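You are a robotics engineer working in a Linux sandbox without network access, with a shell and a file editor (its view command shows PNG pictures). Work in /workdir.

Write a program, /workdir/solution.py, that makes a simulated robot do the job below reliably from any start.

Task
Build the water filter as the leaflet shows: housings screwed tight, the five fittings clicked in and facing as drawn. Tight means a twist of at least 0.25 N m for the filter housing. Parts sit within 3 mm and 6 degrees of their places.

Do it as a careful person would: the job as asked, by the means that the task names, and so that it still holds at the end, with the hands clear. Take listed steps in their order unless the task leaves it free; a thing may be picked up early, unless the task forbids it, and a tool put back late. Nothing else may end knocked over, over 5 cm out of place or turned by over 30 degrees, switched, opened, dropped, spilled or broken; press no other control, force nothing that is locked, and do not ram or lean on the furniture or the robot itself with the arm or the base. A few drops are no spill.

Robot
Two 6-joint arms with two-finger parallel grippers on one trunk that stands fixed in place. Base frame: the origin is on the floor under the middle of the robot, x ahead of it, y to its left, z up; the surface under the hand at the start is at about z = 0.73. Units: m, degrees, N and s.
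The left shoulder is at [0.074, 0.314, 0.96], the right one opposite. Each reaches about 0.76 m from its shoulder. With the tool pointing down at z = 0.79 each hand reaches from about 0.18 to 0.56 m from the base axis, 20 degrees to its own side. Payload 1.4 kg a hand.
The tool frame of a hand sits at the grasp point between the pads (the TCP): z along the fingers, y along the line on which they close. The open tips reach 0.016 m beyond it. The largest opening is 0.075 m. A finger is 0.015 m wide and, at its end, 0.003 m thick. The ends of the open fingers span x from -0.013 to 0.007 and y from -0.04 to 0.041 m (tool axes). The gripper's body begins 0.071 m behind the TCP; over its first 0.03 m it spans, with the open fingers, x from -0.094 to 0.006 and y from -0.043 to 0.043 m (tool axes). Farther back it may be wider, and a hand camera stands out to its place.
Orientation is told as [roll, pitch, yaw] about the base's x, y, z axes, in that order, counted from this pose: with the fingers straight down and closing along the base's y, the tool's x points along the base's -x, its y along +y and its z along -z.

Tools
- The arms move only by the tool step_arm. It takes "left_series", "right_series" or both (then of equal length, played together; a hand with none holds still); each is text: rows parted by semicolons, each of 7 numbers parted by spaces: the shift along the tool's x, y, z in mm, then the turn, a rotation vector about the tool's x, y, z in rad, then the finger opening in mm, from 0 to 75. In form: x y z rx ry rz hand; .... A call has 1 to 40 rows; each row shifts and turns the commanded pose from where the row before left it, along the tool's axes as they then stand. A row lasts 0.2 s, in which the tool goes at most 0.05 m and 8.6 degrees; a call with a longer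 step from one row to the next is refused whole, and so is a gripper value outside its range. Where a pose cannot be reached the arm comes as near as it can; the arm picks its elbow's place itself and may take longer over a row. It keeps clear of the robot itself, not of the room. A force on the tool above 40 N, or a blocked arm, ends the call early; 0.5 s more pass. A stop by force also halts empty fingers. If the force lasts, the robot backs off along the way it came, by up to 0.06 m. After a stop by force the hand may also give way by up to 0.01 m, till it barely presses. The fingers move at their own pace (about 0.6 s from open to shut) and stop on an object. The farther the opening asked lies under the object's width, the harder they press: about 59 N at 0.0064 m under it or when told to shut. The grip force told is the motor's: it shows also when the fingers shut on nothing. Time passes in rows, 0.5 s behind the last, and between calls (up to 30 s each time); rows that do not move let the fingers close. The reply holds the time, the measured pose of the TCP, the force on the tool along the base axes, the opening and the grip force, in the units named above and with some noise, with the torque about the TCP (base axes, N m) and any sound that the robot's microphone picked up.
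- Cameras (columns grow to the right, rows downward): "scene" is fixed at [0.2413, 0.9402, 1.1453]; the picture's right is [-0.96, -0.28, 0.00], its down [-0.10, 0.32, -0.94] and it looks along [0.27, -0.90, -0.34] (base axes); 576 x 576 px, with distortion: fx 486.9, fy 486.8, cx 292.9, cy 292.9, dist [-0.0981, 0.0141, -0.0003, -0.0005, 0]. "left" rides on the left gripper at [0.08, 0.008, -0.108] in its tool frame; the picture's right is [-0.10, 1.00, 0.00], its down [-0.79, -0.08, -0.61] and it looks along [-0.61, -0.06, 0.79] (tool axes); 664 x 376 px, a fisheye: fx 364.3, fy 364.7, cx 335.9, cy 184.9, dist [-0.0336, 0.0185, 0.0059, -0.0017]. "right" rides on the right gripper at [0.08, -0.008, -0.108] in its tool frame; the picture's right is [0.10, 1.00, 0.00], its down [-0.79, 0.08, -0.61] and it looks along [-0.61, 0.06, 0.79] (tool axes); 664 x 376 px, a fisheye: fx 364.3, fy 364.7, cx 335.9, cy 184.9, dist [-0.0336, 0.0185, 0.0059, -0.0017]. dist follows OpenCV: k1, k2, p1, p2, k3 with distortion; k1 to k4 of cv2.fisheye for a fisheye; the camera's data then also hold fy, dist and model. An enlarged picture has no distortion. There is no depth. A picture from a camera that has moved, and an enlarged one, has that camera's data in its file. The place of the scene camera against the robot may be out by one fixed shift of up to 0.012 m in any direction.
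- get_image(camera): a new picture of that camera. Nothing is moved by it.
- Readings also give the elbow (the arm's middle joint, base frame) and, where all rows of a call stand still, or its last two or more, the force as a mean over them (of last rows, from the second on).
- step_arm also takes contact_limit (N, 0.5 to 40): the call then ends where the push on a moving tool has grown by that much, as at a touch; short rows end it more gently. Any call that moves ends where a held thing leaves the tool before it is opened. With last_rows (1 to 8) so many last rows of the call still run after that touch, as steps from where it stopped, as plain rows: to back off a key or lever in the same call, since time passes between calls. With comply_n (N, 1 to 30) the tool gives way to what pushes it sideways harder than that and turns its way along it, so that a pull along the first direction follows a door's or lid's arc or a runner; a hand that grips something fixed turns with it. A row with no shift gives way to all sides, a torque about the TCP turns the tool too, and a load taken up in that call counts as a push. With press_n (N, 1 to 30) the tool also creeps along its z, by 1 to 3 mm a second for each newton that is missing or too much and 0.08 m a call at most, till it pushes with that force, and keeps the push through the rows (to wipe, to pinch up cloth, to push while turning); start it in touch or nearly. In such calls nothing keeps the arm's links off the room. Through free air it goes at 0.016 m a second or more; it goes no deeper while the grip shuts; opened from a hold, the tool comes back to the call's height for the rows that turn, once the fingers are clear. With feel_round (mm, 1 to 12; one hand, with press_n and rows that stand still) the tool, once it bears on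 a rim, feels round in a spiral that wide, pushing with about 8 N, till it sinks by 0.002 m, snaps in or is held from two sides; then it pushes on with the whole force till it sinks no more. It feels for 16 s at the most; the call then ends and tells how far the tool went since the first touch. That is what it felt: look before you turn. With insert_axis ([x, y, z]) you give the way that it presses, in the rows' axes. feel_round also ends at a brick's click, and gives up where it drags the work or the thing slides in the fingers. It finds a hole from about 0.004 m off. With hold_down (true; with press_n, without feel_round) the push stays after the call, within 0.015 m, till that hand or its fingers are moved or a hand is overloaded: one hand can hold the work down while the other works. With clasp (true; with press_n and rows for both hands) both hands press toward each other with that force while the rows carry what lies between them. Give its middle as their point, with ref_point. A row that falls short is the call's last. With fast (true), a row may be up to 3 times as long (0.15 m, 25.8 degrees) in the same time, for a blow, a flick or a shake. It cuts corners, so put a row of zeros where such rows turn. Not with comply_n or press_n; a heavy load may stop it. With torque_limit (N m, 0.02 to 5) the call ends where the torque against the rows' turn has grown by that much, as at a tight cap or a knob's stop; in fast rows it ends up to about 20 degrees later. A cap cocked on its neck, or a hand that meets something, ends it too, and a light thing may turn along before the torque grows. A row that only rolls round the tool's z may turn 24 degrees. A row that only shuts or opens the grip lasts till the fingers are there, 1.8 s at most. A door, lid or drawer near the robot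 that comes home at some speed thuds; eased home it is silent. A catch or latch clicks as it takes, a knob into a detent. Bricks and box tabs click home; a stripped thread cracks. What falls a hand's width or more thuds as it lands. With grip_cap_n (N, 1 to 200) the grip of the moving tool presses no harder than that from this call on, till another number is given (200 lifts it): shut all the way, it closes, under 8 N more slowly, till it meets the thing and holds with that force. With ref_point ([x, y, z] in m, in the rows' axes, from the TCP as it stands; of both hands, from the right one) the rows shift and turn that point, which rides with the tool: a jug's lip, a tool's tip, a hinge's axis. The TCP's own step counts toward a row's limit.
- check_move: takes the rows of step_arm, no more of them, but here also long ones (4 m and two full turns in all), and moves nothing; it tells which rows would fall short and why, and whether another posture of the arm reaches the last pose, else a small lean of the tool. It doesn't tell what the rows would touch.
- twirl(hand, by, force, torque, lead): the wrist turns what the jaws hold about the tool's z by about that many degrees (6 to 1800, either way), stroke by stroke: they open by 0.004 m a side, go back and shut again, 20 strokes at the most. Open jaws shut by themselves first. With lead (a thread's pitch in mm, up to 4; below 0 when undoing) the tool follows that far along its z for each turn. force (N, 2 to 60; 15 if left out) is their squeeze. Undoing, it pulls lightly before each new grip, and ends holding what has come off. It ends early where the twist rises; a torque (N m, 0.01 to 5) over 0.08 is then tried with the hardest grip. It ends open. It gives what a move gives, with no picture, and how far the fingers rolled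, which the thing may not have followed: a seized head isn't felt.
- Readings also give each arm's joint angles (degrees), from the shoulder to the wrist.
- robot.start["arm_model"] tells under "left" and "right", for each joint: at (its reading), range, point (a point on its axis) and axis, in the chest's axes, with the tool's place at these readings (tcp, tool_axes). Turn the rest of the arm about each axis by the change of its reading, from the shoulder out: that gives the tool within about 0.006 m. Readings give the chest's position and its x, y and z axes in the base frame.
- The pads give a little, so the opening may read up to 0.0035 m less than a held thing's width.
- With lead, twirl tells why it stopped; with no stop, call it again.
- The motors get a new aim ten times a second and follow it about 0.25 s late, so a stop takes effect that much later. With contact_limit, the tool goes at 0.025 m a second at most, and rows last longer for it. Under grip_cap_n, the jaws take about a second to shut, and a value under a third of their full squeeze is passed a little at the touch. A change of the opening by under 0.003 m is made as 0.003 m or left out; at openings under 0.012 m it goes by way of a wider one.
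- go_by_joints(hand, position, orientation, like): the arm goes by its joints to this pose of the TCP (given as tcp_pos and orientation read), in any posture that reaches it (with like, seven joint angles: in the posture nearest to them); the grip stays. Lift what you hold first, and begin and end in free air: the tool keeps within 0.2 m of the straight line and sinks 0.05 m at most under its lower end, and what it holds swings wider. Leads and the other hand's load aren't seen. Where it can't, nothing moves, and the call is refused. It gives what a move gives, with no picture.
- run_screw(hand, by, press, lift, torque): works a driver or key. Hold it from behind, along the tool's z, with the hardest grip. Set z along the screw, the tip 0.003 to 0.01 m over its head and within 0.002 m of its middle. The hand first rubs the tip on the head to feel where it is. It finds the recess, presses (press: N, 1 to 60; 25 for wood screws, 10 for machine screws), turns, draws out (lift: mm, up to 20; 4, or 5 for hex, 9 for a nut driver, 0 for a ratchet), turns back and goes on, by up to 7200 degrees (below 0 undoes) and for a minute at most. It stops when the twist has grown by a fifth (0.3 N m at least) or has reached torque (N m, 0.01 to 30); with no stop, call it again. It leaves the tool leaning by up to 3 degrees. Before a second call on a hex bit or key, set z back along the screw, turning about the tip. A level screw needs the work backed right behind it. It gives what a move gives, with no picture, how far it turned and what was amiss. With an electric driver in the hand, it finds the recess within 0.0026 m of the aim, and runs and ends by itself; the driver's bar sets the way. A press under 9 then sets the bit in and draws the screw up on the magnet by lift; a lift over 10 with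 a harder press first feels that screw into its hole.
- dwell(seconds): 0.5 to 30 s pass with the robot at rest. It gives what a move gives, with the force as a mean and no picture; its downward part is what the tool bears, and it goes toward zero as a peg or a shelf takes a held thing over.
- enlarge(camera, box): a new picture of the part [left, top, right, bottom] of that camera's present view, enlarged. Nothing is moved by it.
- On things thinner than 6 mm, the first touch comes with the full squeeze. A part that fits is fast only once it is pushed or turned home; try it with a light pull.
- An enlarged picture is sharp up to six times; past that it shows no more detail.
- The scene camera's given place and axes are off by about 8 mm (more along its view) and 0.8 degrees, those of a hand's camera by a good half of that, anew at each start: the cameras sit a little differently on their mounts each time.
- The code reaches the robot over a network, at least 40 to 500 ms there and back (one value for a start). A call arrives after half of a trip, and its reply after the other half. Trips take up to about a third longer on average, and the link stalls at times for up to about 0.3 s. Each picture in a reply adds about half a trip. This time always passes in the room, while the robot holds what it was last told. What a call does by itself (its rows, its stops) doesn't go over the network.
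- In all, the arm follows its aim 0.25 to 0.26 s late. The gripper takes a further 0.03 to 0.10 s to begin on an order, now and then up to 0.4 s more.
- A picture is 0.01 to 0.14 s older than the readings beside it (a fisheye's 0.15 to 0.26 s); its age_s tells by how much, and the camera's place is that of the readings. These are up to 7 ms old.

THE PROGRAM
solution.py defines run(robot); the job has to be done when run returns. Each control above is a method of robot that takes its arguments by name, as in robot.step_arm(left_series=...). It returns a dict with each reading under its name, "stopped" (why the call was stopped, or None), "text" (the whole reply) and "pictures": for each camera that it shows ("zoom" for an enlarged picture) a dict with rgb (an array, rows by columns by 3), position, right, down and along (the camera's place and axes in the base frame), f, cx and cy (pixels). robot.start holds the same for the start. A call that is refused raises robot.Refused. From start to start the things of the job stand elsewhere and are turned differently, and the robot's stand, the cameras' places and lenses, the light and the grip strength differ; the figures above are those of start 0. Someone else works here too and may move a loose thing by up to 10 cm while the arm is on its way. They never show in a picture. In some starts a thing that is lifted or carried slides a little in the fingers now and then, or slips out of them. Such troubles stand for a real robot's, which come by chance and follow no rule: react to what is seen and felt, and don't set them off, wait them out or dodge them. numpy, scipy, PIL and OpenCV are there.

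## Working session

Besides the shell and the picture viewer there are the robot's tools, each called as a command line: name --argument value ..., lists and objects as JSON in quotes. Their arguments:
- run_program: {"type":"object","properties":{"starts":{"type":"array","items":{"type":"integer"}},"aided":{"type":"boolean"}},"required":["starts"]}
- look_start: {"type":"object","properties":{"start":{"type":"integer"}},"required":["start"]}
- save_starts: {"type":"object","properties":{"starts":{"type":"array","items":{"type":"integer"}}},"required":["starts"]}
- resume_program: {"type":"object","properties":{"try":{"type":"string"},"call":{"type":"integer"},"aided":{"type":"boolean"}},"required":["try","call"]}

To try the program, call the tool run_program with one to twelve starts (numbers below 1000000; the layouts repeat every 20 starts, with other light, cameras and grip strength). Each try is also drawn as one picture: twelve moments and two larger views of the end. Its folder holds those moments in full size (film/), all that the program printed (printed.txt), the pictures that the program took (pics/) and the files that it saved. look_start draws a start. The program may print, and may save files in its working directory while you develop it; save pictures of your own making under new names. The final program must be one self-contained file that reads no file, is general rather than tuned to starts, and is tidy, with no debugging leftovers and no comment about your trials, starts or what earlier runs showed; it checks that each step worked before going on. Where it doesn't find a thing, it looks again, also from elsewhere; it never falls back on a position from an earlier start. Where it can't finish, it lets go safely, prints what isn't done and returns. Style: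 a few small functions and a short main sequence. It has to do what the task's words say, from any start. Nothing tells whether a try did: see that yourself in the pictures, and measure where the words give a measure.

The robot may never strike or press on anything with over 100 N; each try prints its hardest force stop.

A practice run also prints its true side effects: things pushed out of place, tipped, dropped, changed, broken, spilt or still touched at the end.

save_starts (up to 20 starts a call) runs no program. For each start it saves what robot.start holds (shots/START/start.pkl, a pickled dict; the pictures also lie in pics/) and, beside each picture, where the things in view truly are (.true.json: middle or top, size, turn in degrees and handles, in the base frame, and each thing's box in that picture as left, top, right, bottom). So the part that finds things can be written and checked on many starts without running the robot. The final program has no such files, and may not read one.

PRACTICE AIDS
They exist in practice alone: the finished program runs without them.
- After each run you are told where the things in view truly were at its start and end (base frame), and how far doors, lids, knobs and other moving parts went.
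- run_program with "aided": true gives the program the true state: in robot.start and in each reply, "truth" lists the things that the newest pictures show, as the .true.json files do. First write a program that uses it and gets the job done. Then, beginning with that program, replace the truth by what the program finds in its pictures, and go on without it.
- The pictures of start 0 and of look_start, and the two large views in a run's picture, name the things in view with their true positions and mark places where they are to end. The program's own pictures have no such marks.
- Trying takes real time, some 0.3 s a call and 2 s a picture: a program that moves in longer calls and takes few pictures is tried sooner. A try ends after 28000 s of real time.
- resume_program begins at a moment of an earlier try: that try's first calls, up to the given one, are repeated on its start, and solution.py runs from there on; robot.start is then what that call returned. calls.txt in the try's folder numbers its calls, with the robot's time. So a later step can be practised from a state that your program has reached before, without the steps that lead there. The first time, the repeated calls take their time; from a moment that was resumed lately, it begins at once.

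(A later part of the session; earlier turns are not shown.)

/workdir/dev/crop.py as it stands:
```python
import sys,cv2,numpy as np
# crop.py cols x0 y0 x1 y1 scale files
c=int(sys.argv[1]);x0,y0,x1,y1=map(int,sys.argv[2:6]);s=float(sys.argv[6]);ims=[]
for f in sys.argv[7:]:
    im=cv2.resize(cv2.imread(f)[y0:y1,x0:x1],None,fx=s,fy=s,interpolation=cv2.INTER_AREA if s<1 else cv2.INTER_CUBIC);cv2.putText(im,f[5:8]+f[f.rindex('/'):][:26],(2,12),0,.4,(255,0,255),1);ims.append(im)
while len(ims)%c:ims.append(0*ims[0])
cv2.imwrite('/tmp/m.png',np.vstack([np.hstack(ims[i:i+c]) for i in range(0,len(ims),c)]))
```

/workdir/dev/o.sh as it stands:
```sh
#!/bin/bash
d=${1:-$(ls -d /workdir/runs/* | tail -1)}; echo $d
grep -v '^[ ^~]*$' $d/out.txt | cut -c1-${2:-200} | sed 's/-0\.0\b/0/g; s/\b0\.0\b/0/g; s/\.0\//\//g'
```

```bash
cd /workdir; for s in 4 19 18; do dev/o.sh runs/039_start$s 160 | sed -n '/STEP fit_fitting_tap/,$p' | head -34| grep -v look_round; done; dev/o.sh runs/039_start9 150 | sed -n '/STEP fit_ring_ring1/,$p' | head -14;  dev/o.sh runs/039_start17 150 | grep -E 'found|base'
```

```text
STEP fit_fitting_tap call 808 t1859 cpu181
HOLD tap right z 46 lean 45 head -0 spin 0 mark -3.9
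 811 seize b0.98 [-0.1 1.0 0.1] tap 0.55 d[3.7 0.5 -0.7] at[-49.6 -229.3 -14.9 0.9 -0.5 1.6]  w30.2
 821 take b0.98 [1.2 0.4 0.4] tap 0.66 d[-2.8 0.2 0.5] at[-46.6 -228.8 -11.8 0.9 3.5 2.0]  w10.9
  eye [-72.6 70.1 151.5]
 825 bring b0.98 [-0.2 0.3 -0.1] [1.7 2.6 0.2] tap 0.55 d[0.3 -0.7 -0.2] at[-53.1 -123.8 27.7 -1.1 3.5 0.6]  w10.9
 828 enter b0.97 [-0.5 0.4 -0.1] [0 0.2 0.2] tap 0.55 d[1.2 -0.1 -1.8] at[-52.2 -122.5 17.7 -0.4 2.6 0.3]  w10.9
    rub 833 [-0.9 0.1 2.2 0.1 -0.1 0.2]
    rub 834 [0.9 -0.9 -4.3 0.4 0 -0.3]
    push 837 -4 [1.5 -1.7 1.1 0.6 0 -0.1] 
    push 839 -10 [1.3 -1.2 0 0.5 -0.1 -0.4] 
    push 841 -24 [0.6 0 -0.5 0.3 -0.5 -0.4] 
  # 842  snap []
    push 843 -28 [1.4 -0.9 -2.3 0.5 -0.4 -0.6] snap
 847 leave b0.96 [-0.2 0.3 -0.2] tap 0.80 d[0 -0.5 -0.8] at[-45.5 -122.5 -0.8 -0.1 0.3 4.9]  w23.9
The filter is built.
END t1970 cpu188
STEP fit_fitting_tap call 822 t2004 cpu184
HOLD tap right z 46 lean 45 head -0 spin 0 mark -4.2
 825 seize b0.96 [-0.2 1.8 0] tap 0.66 d[0.6 0.3 0.2] at[-52.9 -229.7 -13.2 1.1 -0.2 3.3]  w30.1
 833 take b0.96 [0.4 -0.8 0.1] tap 0.87 d[-3.3 0.4 2.7] at[-53.6 -229.3 23.7 1.0 0.8 3.6]  w10.9
  eye [-74.7 66.0 152.8]
 837 bring b0.96 [0.7 0 0.6] [1.1 2.2 0.9] tap 0.72 d[0.9 -0.1 -0.9] at[-55.6 -121.5 28.4 -0.8 3.7 0.9]  w10.9
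 840 enter b0.88 [-0.6 0.5 -0.6] [-0.1 0.2 0.1] tap 0.75 d[-0.1 0.3 -0.3] at[-48.9 -121.3 17.3 0.1 0.5 0.7]  w10.9
    rub 844 [-1.5 1.7 1.9 0.5 -0.2 0.4]
    rub 845 [1.2 -0.2 -3.7 0.6 0 0]
    push 848 -4 [1.8 -0.8 3.2 0.5 0 -0.1] 
    push 850 -10 [0.6 0.7 2.6 0.1 -0.5 -0.3] 
    push 852 -24 [1.3 -0.2 2.7 0 -0.4 -0.5] 
    push 854 -28 [0.7 1.1 2.6 0 -0.7 -0.5] 
  # 855  snap []
    push 856 -32 [0.8 -0.8 -1.1 0.7 -0.4 -0.9] snap
 860 leave b0.93 [-0.1 0.7 -0.2] tap 0.71 d[0.1 -0.1 -1.4] at[-45.4 -122.1 -1.4 0.3 1.0 4.6]  w23.8
The filter is built.
END t2114 cpu188
STEP fit_fitting_tap call 962 t2360 cpu230
HOLD tap right z 46 lean 45 head -0 spin 0 mark -4.7
 965 seize b0.95 [0.5 -0.8 0.2] tap 0.61 d[4.2 -0.2 -0.4] at[-48.2 -230.2 -15.7 1.2 -0.3 -5.4]  w30.0
 976 take b0.98 [0.6 0.4 -0.3] tap 0.74 d[-3.8 0.6 -1.0] at[-44.8 -227.7 7.8 2.5 -0.1 -5.7]  w10.8
  # 977 stopped in row 6 (right hand): the held thing left the tool; the comma  []
Trying again: the right arm was held up (stopped in row 6 (right hand): the held thing left the tool; the commanded pose is now the measured one).
 988 put_back b0.97 [-0.4 2.6 -0.3] tap 0.30 d[4.8 -0.5 4.4] at[-52.2 -228.5 0.8 -0.7 1.6 -4.6]  w0.0
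    ~ 993 sink -6 [-1.1 0.1 -0.2] M 0 w0.0
 997 leave b0.97 [0.3 -0.4 0.1] tap 0.14 d[3.5 -2.3 0.1] at[-44.5 -231.0 -15.6 0 0 -6.1]  w24.0
HOLD tap right z 46 lean 45 head -0 spin 0 mark -5.0
 1003 seize b0.98 [-0.2 1.9 -0.1] tap 0.09 d[0.2 1.0 0.1] at[-44.3 -229.9 -15.5 0 0 -6.5]  w30.0
Trying again: the tap is not where it was.
  found tap 0.62 NO
  found tap 0.62 NO
Given up: not found: tap. Not fitted: tap.
END t2624 cpu315
STEP fit_ring_ring1 call 89 t233 cpu96
HOLD ring 1 left z 18 lean 36 head 10 spin -30 mark -23.3
 91 seize b0.91 [-0.5 -1.4 -0.7] ring 1 0.87 d[0 0.4 0.4] at[-138.5 369.1 -21.8 0.1 -0.1 -0.2] T-138,368,-20/-90/0 w18.1
 98 take b0.92 [-0.3 -0.9 -0.5] ring 1 0.80 d[-1.1 0.4 -1.6] at[-136.3 371.0 21.7 -1.3 -0.4 0.7] T-134,369,24/-91/1 w4.8
Trying again: no free way for the left hand.
 102 put_back b0.90 [-0.2 -0.7 -0.3] ring 1 0.76 d[0.3 0.3 -0.5] at[-139.1 369.4 3.3 0.2 0.2 -0.5] T-138,368,5/-92/0 w4.8
    ~ 104 sink 9 [1.2 0.2 5.2] M -0.08 w4.7
 108 leave b0.91 [-0.4 -0.3 -0.5] ring 1 0.80 d[0.3 -0.4 0.3] at[-138.2 368.7 -21.5 0 0 -0.3] T-136,367,-20/-94/0 w18.7
HOLD ring 1 left z 18 lean 36 head 10 spin -30 mark -23.2
 118 seize b0.94 [-0.1 -1.5 -0.6] ring 1 0.88 d[-0.7 0.4 0.1] at[-139.0 369.0 -21.4 -0.1 0 -0.3] T-136,367,-20/-94/0 w17.8
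 126 take b0.95 [-0.1 -0.3 -0.1] ring 1 0.85 d[0.7 0 -0.2] at[-138.2 370.0 20.0 0.4 -0.2 -0.7] T-136,369,22/-98/1 w4.6
Trying again: no free way for the left hand.
 130 put_back b0.90 [0 -0.2 0] ring 1 0.83 d[0.2 0 -0.1] at[-138.9 371.7 3.2 0.3 0.4 0] T-138,370,5/-97/0 w4.6
    ~ 135 sink 10 [0.8 0 3.6] M -0.05 w4.6
  base left True 0.88 [-524.9 -45.1 -775.5 0 -0.6 -1.0 0 0.1 0.1 1.7 -1.4 -0.2]
  base right True 0.88 [-530.8 -55.4 -775.4 0 -0.7 -0.4 0 0 0 -0.5 -1.1 0.2]
  found housing 1 0.86 [595.1 -155.1 0.4]
  found housing 2 0.81 [594.7 -240.3 0.3]
  found housing 3 0.82 [595.7 -326.1 0.1]
  found cap 1 0.86 [495.1 345.7 0]
  found cap 2 0.84 [495.0 265.3 0]
  found cap 3 0.62 NO
  found resin cartridge 0.92 [595.2 265.4 -0.1]
  found carbon cartridge 0.93 [595.5 426.4 0.2]
  found sediment cartridge 0.87 [595.2 346.1 -0.1]
  found ring 1 0.84 [394.7 424.2 0]
  found ring 2 0.82 [394.5 345.5 0.1]
  found ring 3 0.76 [395.2 266.8 0.2]
  found brace 0.83 [379.7 55.2 0]
  found drain 0.86 [384.9 -139.6 0]
  found valve 0.85 [385.0 -199.3 -0.2]
  found gauge 0.82 [384.7 -264.1 2.2]
  found tap 0.62 NO
  found elbow 0.86 [385.0 -330.6 -0.4]
  found cap 3 0.62 NO
  found tap 0.62 NO
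Given up: not found: cap 3, tap. Not fitted: housing 1, housing 2, housing 3, cap 1, cap 2, cap 3, resin cartridge, carbon cartridge, sediment cartrid
```

```bash
cd /workdir; python3 dev/crop.py 2 200 0 1200 752 .7 runs/039_start4/v0811* runs/039_start4/v0821* runs/039_start19/v0833* runs/039_start18/v0976* runs/039_start4/v0828*_l.jpg runs/039_start4/v0847*
```

```text
(no output)
```

View /tmp/m.png

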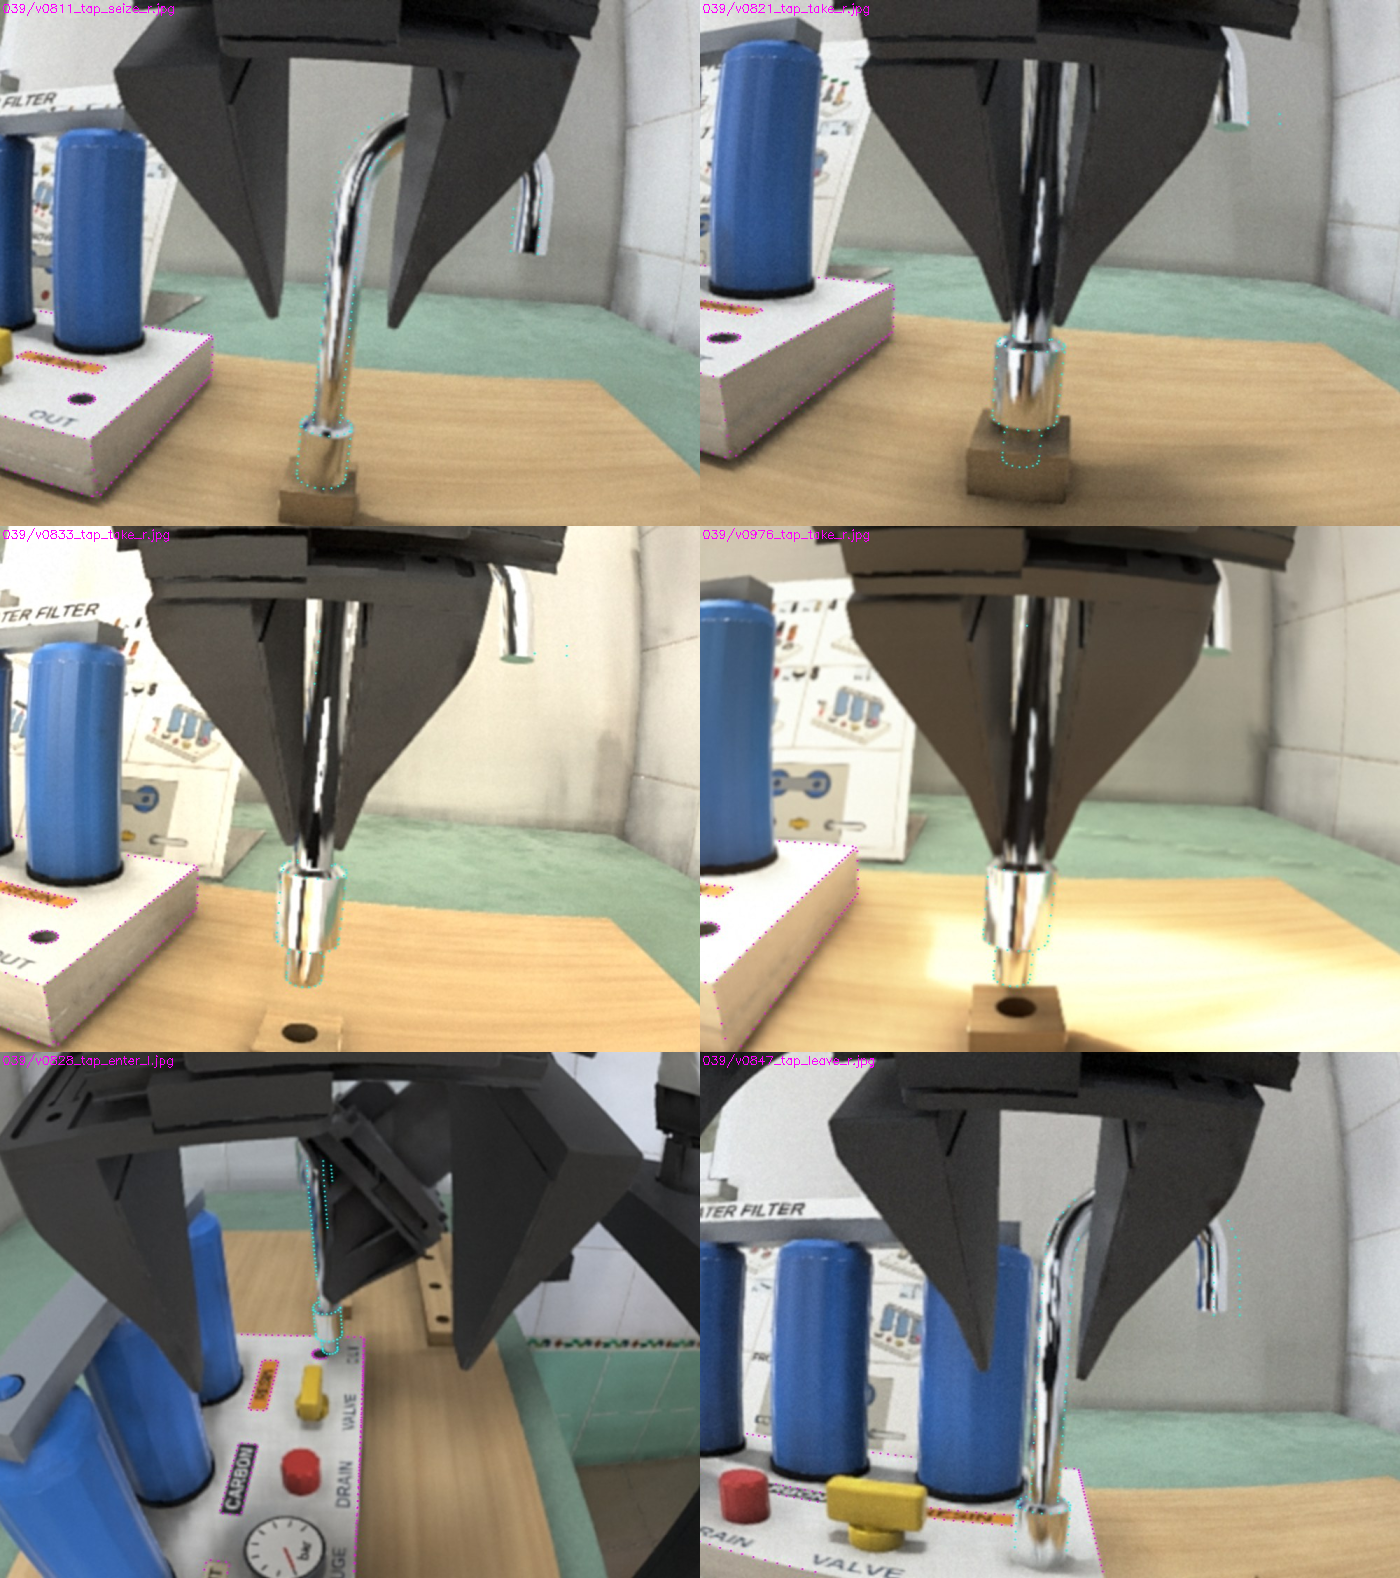

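```bash
cd /workdir; for s in 18 4; do dev/o.sh runs/039_start$s 165 | sed -n '/STEP fit_fitting_elbow/,/STEP fit_fitting_tap/p' | head -24; done; ls runs/039_start17/v* | head -30 | tr '\n' ' '; python3 dev/crop.py 2 0 0 1328 752 .5 runs/039_start17/v0012* runs/039_start17/v0014* runs/039_start17/v0022* runs/039_start17/v0024*
```

```text
STEP fit_fitting_elbow call 767 t1901 cpu202
HOLD elbow right z 24 lean 45 head -0 spin 60 mark -33.6
 770 seize b0.86 [0.4 0.4 0.1] elbow 0.72 d[3.4 0.2 0.1] at[-143.5 -385.2 -14.7 -0.1 -0.1 0.7] T-148,-375,-5/-90/0 w59.0
 779 take b0.86 [0.5 -0.5 0] elbow 0.75 d[-3.5 -0.6 1.4] at[-135.6 -386.8 34.5 -1.0 -3.5 0.5] T-142,-377,44/-90/1 w37.8
  eye [-124.3 281.2 64.9]
 783 bring b0.83 [-2.1 0.5 -0.2] [-1.7 -0.9 -0.9] elbow 0.67 d[0.6 0.2 -1.7] at[-45.4 118.7 40.8 2.0 -1.6 60.9] T-54,122,49/-31/2 w37.8
 786 enter b0.85 [-0.1 -0.3 -0.2] [-0.1 0.1 0.2] elbow 0.72 d[0.1 0.1 -0.2] at[-42.8 118.8 23.0 0.2 -0.3 60.9] T-50,123,32/-32/4 w37.8
    rub 789 [1.2 -0.7 2.3 0 -0.4 0]
    rub 790 [1.0 -0.8 1.9 0.1 -0.5 0]
    rub 791 [1.8 0.3 2.6 -0.1 0.1 0]
 798 enter b0.82 [0.2 -1.3 -0.2] [0.3 0.5 0.9] elbow 0.77 d[0 0 -0.1] at[-43.8 121.3 24.2 0 -0.2 61.1] T-52,126,33/-33/5 w37.8
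    rub 801 [0.8 -1.1 2.3 -0.1 0 -0.2]
    rub 802 [0.8 -0.9 2.4 0 -0.3 -0.1]
    rub 803 [0.8 0.7 2.5 -0.3 -0.1 -0.1]
 809 enter b0.83 [0.2 -0.5 -0.6] [0.1 -0.3 0.1] elbow 0.70 d[0 0 -0.1] at[-46.1 119.9 16.1 0.1 0.2 60.6] T-54,124,25/-34/6 w37.8
    rub 814 [-0.7 -1.3 2.2 0 -0.1 0]
    rub 815 [-0.7 -1.0 2.1 0.1 -0.3 -0.1]
    rub 816 [-0.5 0.7 2.1 -0.5 0.4 0]
 821 enter b0.80 [0.6 -1.1 -0.9] [0.1 -0.2 0] elbow 0.73 d[0 0 0.2] at[-46.2 120.2 16.7 -0.3 0.7 60.6] T-54,124,26/-34/6 w37.8
    rub 824 [-0.4 -1.5 1.9 0 0.2 -0.2]
    rub 825 [-0.3 -1.2 1.7 0.1 -0.1 -0.1]
    rub 826 [-0.1 0.4 1.7 -0.2 0.3 0.1]
 831 enter b0.82 [-0.1 -0.5 -0.6] [0 -0.1 0.1] elbow 0.72 d[-0.1 0 0.1] at[-46.1 121.6 21.8 0.1 0.1 60.2] T-54,126,31/-35/6 w37.8
    rub 833 [0.4 -1.2 1.2 0.1 -0.4 0]
STEP fit_fitting_elbow call 758 t1739 cpu176
HOLD elbow right z 24 lean 50 head -0 spin 60 mark -34.0
 761 seize b0.92 [-0.5 0.2 -0.6] elbow 0.80 d[4.3 -0.2 0.5] at[-143.4 -386.4 -14.8 -0.3 -0.2 -0.7] T-148,-375,-5/-90/0 w59.0
 768 take b0.96 [0 -0.3 -0.1] elbow 0.71 d[-2.7 -0.2 1.8] at[-137.4 -386.5 34.0 -0.6 -0.7 -0.7] T-144,-376,43/-90/1 w38.2
  eye [-125.3 279.2 65.0]
 772 bring b0.92 [-1.1 -0.7 -0.4] [-0.6 0 -0.8] elbow 0.63 d[1.5 -0.2 -2.2] at[-45.5 118.1 31.5 -0.7 0.9 60.2] T-54,123,41/-29/1 w38.2
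 775 enter b0.93 [0.6 -1.0 -0.2] [-0.1 0 0.1] elbow 0.67 d[0.4 0 -0.7] at[-44.4 121.0 16.6 -0.6 1.0 60.4] T-52,126,26/-29/2 w38.2
    rub 780 [-0.6 -0.4 1.2 0 -0.2 0.1]
    rub 781 [-0.2 -0.4 -8.1 0.1 -0.1 0.3]
    push 784 -4 [0.4 -0.2 -0.4 0.3 0 0.1] 
 788 leave b0.95 [-0.7 0.2 -0.4] elbow 0.83 d[0.2 0 -1.8] at[-45.3 122.0 0.7 0.5 -0.1 61.6] T-54,127,10/-28/0 w53.0
HOLD elbow left z 24 lean 30 head -0 spin 0 mark -12.2
 791 seize b0.97 [-1.3 -1.8 -0.4] elbow 0.89 d[-0.2 0.3 0.3] at[-45.5 122.3 1.0 0.9 -0.3 61.6] T-54,127,10/-28/0 w58.5
    ~ 797 fit_fitting -0 [0.8 0.3 0.8] M 0.1 w38.0
    push 799 -10 [0.6 0.8 -1.7 0.2 0.1 0.3] 
    push 801 -24 [0.5 0 -1.6 0.2 0.1 0.1] 
  # 802  snap []
    push 803 -28 [0.1 -0.8 -3.1 0.6 0.1 0] snap
 807 leave b0.96 [0 -0.2 0.8] elbow 0.81 d[0.2 0 -0.4] at[-45.3 122.0 -0.4 0.4 -0.2 0.2] T-46,132,9/-90/0 w53.0
STEP fit_fitting_tap call 808 t1859 cpu181
runs/039_start17/v0006__look_round_l.jpg runs/039_start17/v0008__look_round_l.jpg runs/039_start17/v0010__look_round_l.jpg runs/039_start17/v0012__look_round_l.jpg runs/039_start17/v0014__look_round_l.jpg runs/039_start17/v0021__look_round_r.jpg runs/039_start17/v0023__look_round_r.jpg runs/039_start17/v0025__look_round_r.jpg runs/039_start17/v0027__look_round_r.jpg runs/039_start17/v0029__look_round_r.jpg runs/039_start17/v0032__look_round_l.jpg runs/039_start17/v0034__look_round_l.jpg runs/039_start17/v0036__look_round_l.jpg runs/039_start17/v0038__look_round_l.jpg runs/039_start17/v0041__look_round_r.jpg runs/039_start17/v0043__look_round_r.jpg runs/039_start17/v0045__look_round_r.jpg runs/039_start17/v0047__look_round_r.jpg [ WARN:0@0.035] global loadsave.cpp:275 findDecoder imread_('runs/039_start17/v0022*'): can't open/read file: check file path/integrity
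Traceback (most recent call last):
  File "/workdir/dev/crop.py", line 5, in <module>
    im=cv2.resize(cv2.imread(f)[y0:y1,x0:x1],None,fx=s,fy=s,interpolation=cv2.INTER_AREA if s<1 else cv2.INTER_CUBIC);cv2.putText(im,f[5:8]+f[f.rindex('/'):][:26],(2,12),0,.4,(255,0,255),1);ims.append(im)
                  ~~~~~~~~~~~~~^^^^^^^^^^^^^
TypeError: 'NoneType' object is not subscriptable
```

View /tmp/m.png

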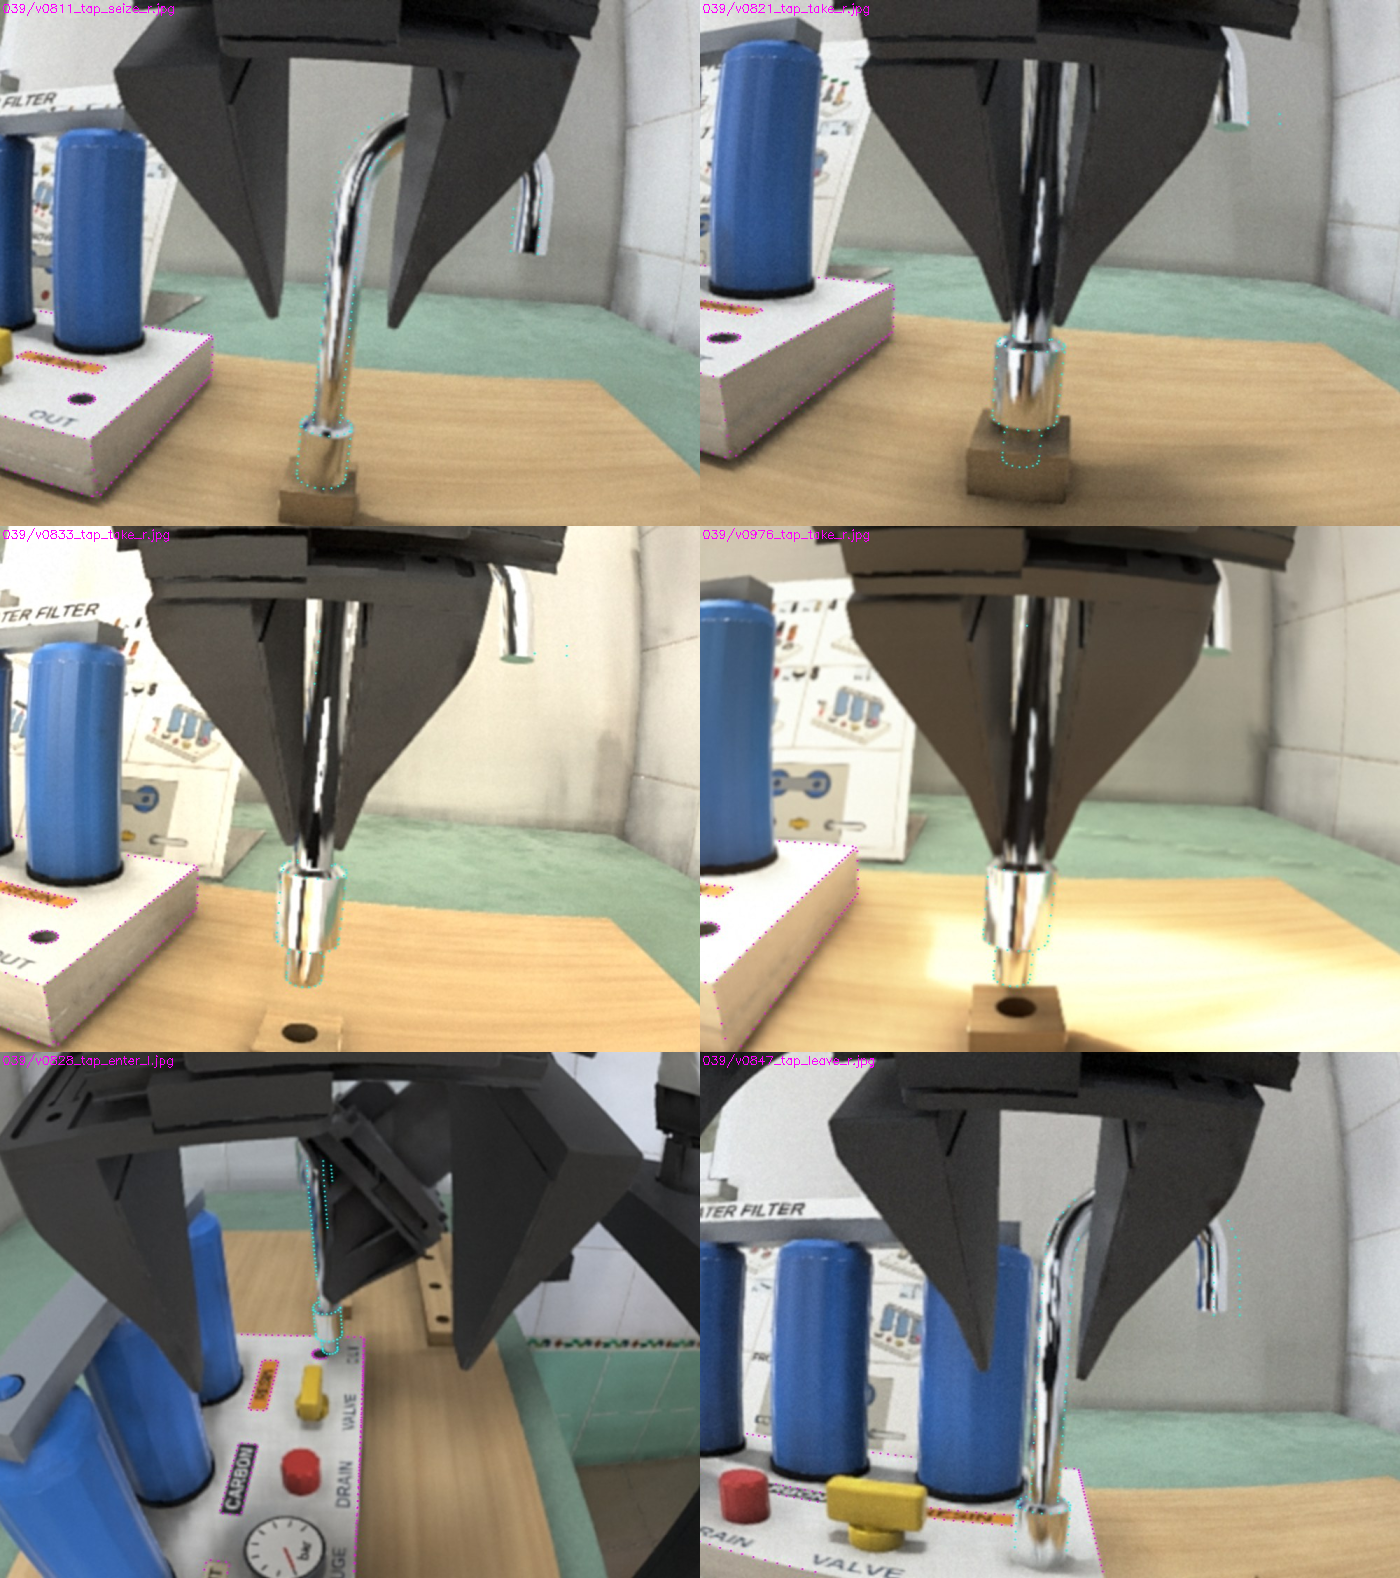

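```bash
cd /workdir; python3 dev/crop.py 3 450 330 900 752 .9 runs/039_start18/v0770* runs/039_start18/v0779* runs/039_start18/v0821*_r.jpg runs/039_start18/v0786*_l.jpg runs/039_start18/v0821*_l.jpg runs/039_start4/v0775*_l.jpg && cp /tmp/m.png /tmp/m1.png;  python3 dev/crop.py 2 0 0 1328 752 .5 runs/039_start17/v0012* runs/039_start17/v0014* runs/039_start17/v0023* runs/039_start17/v0025*
```

```text
(no output)
```

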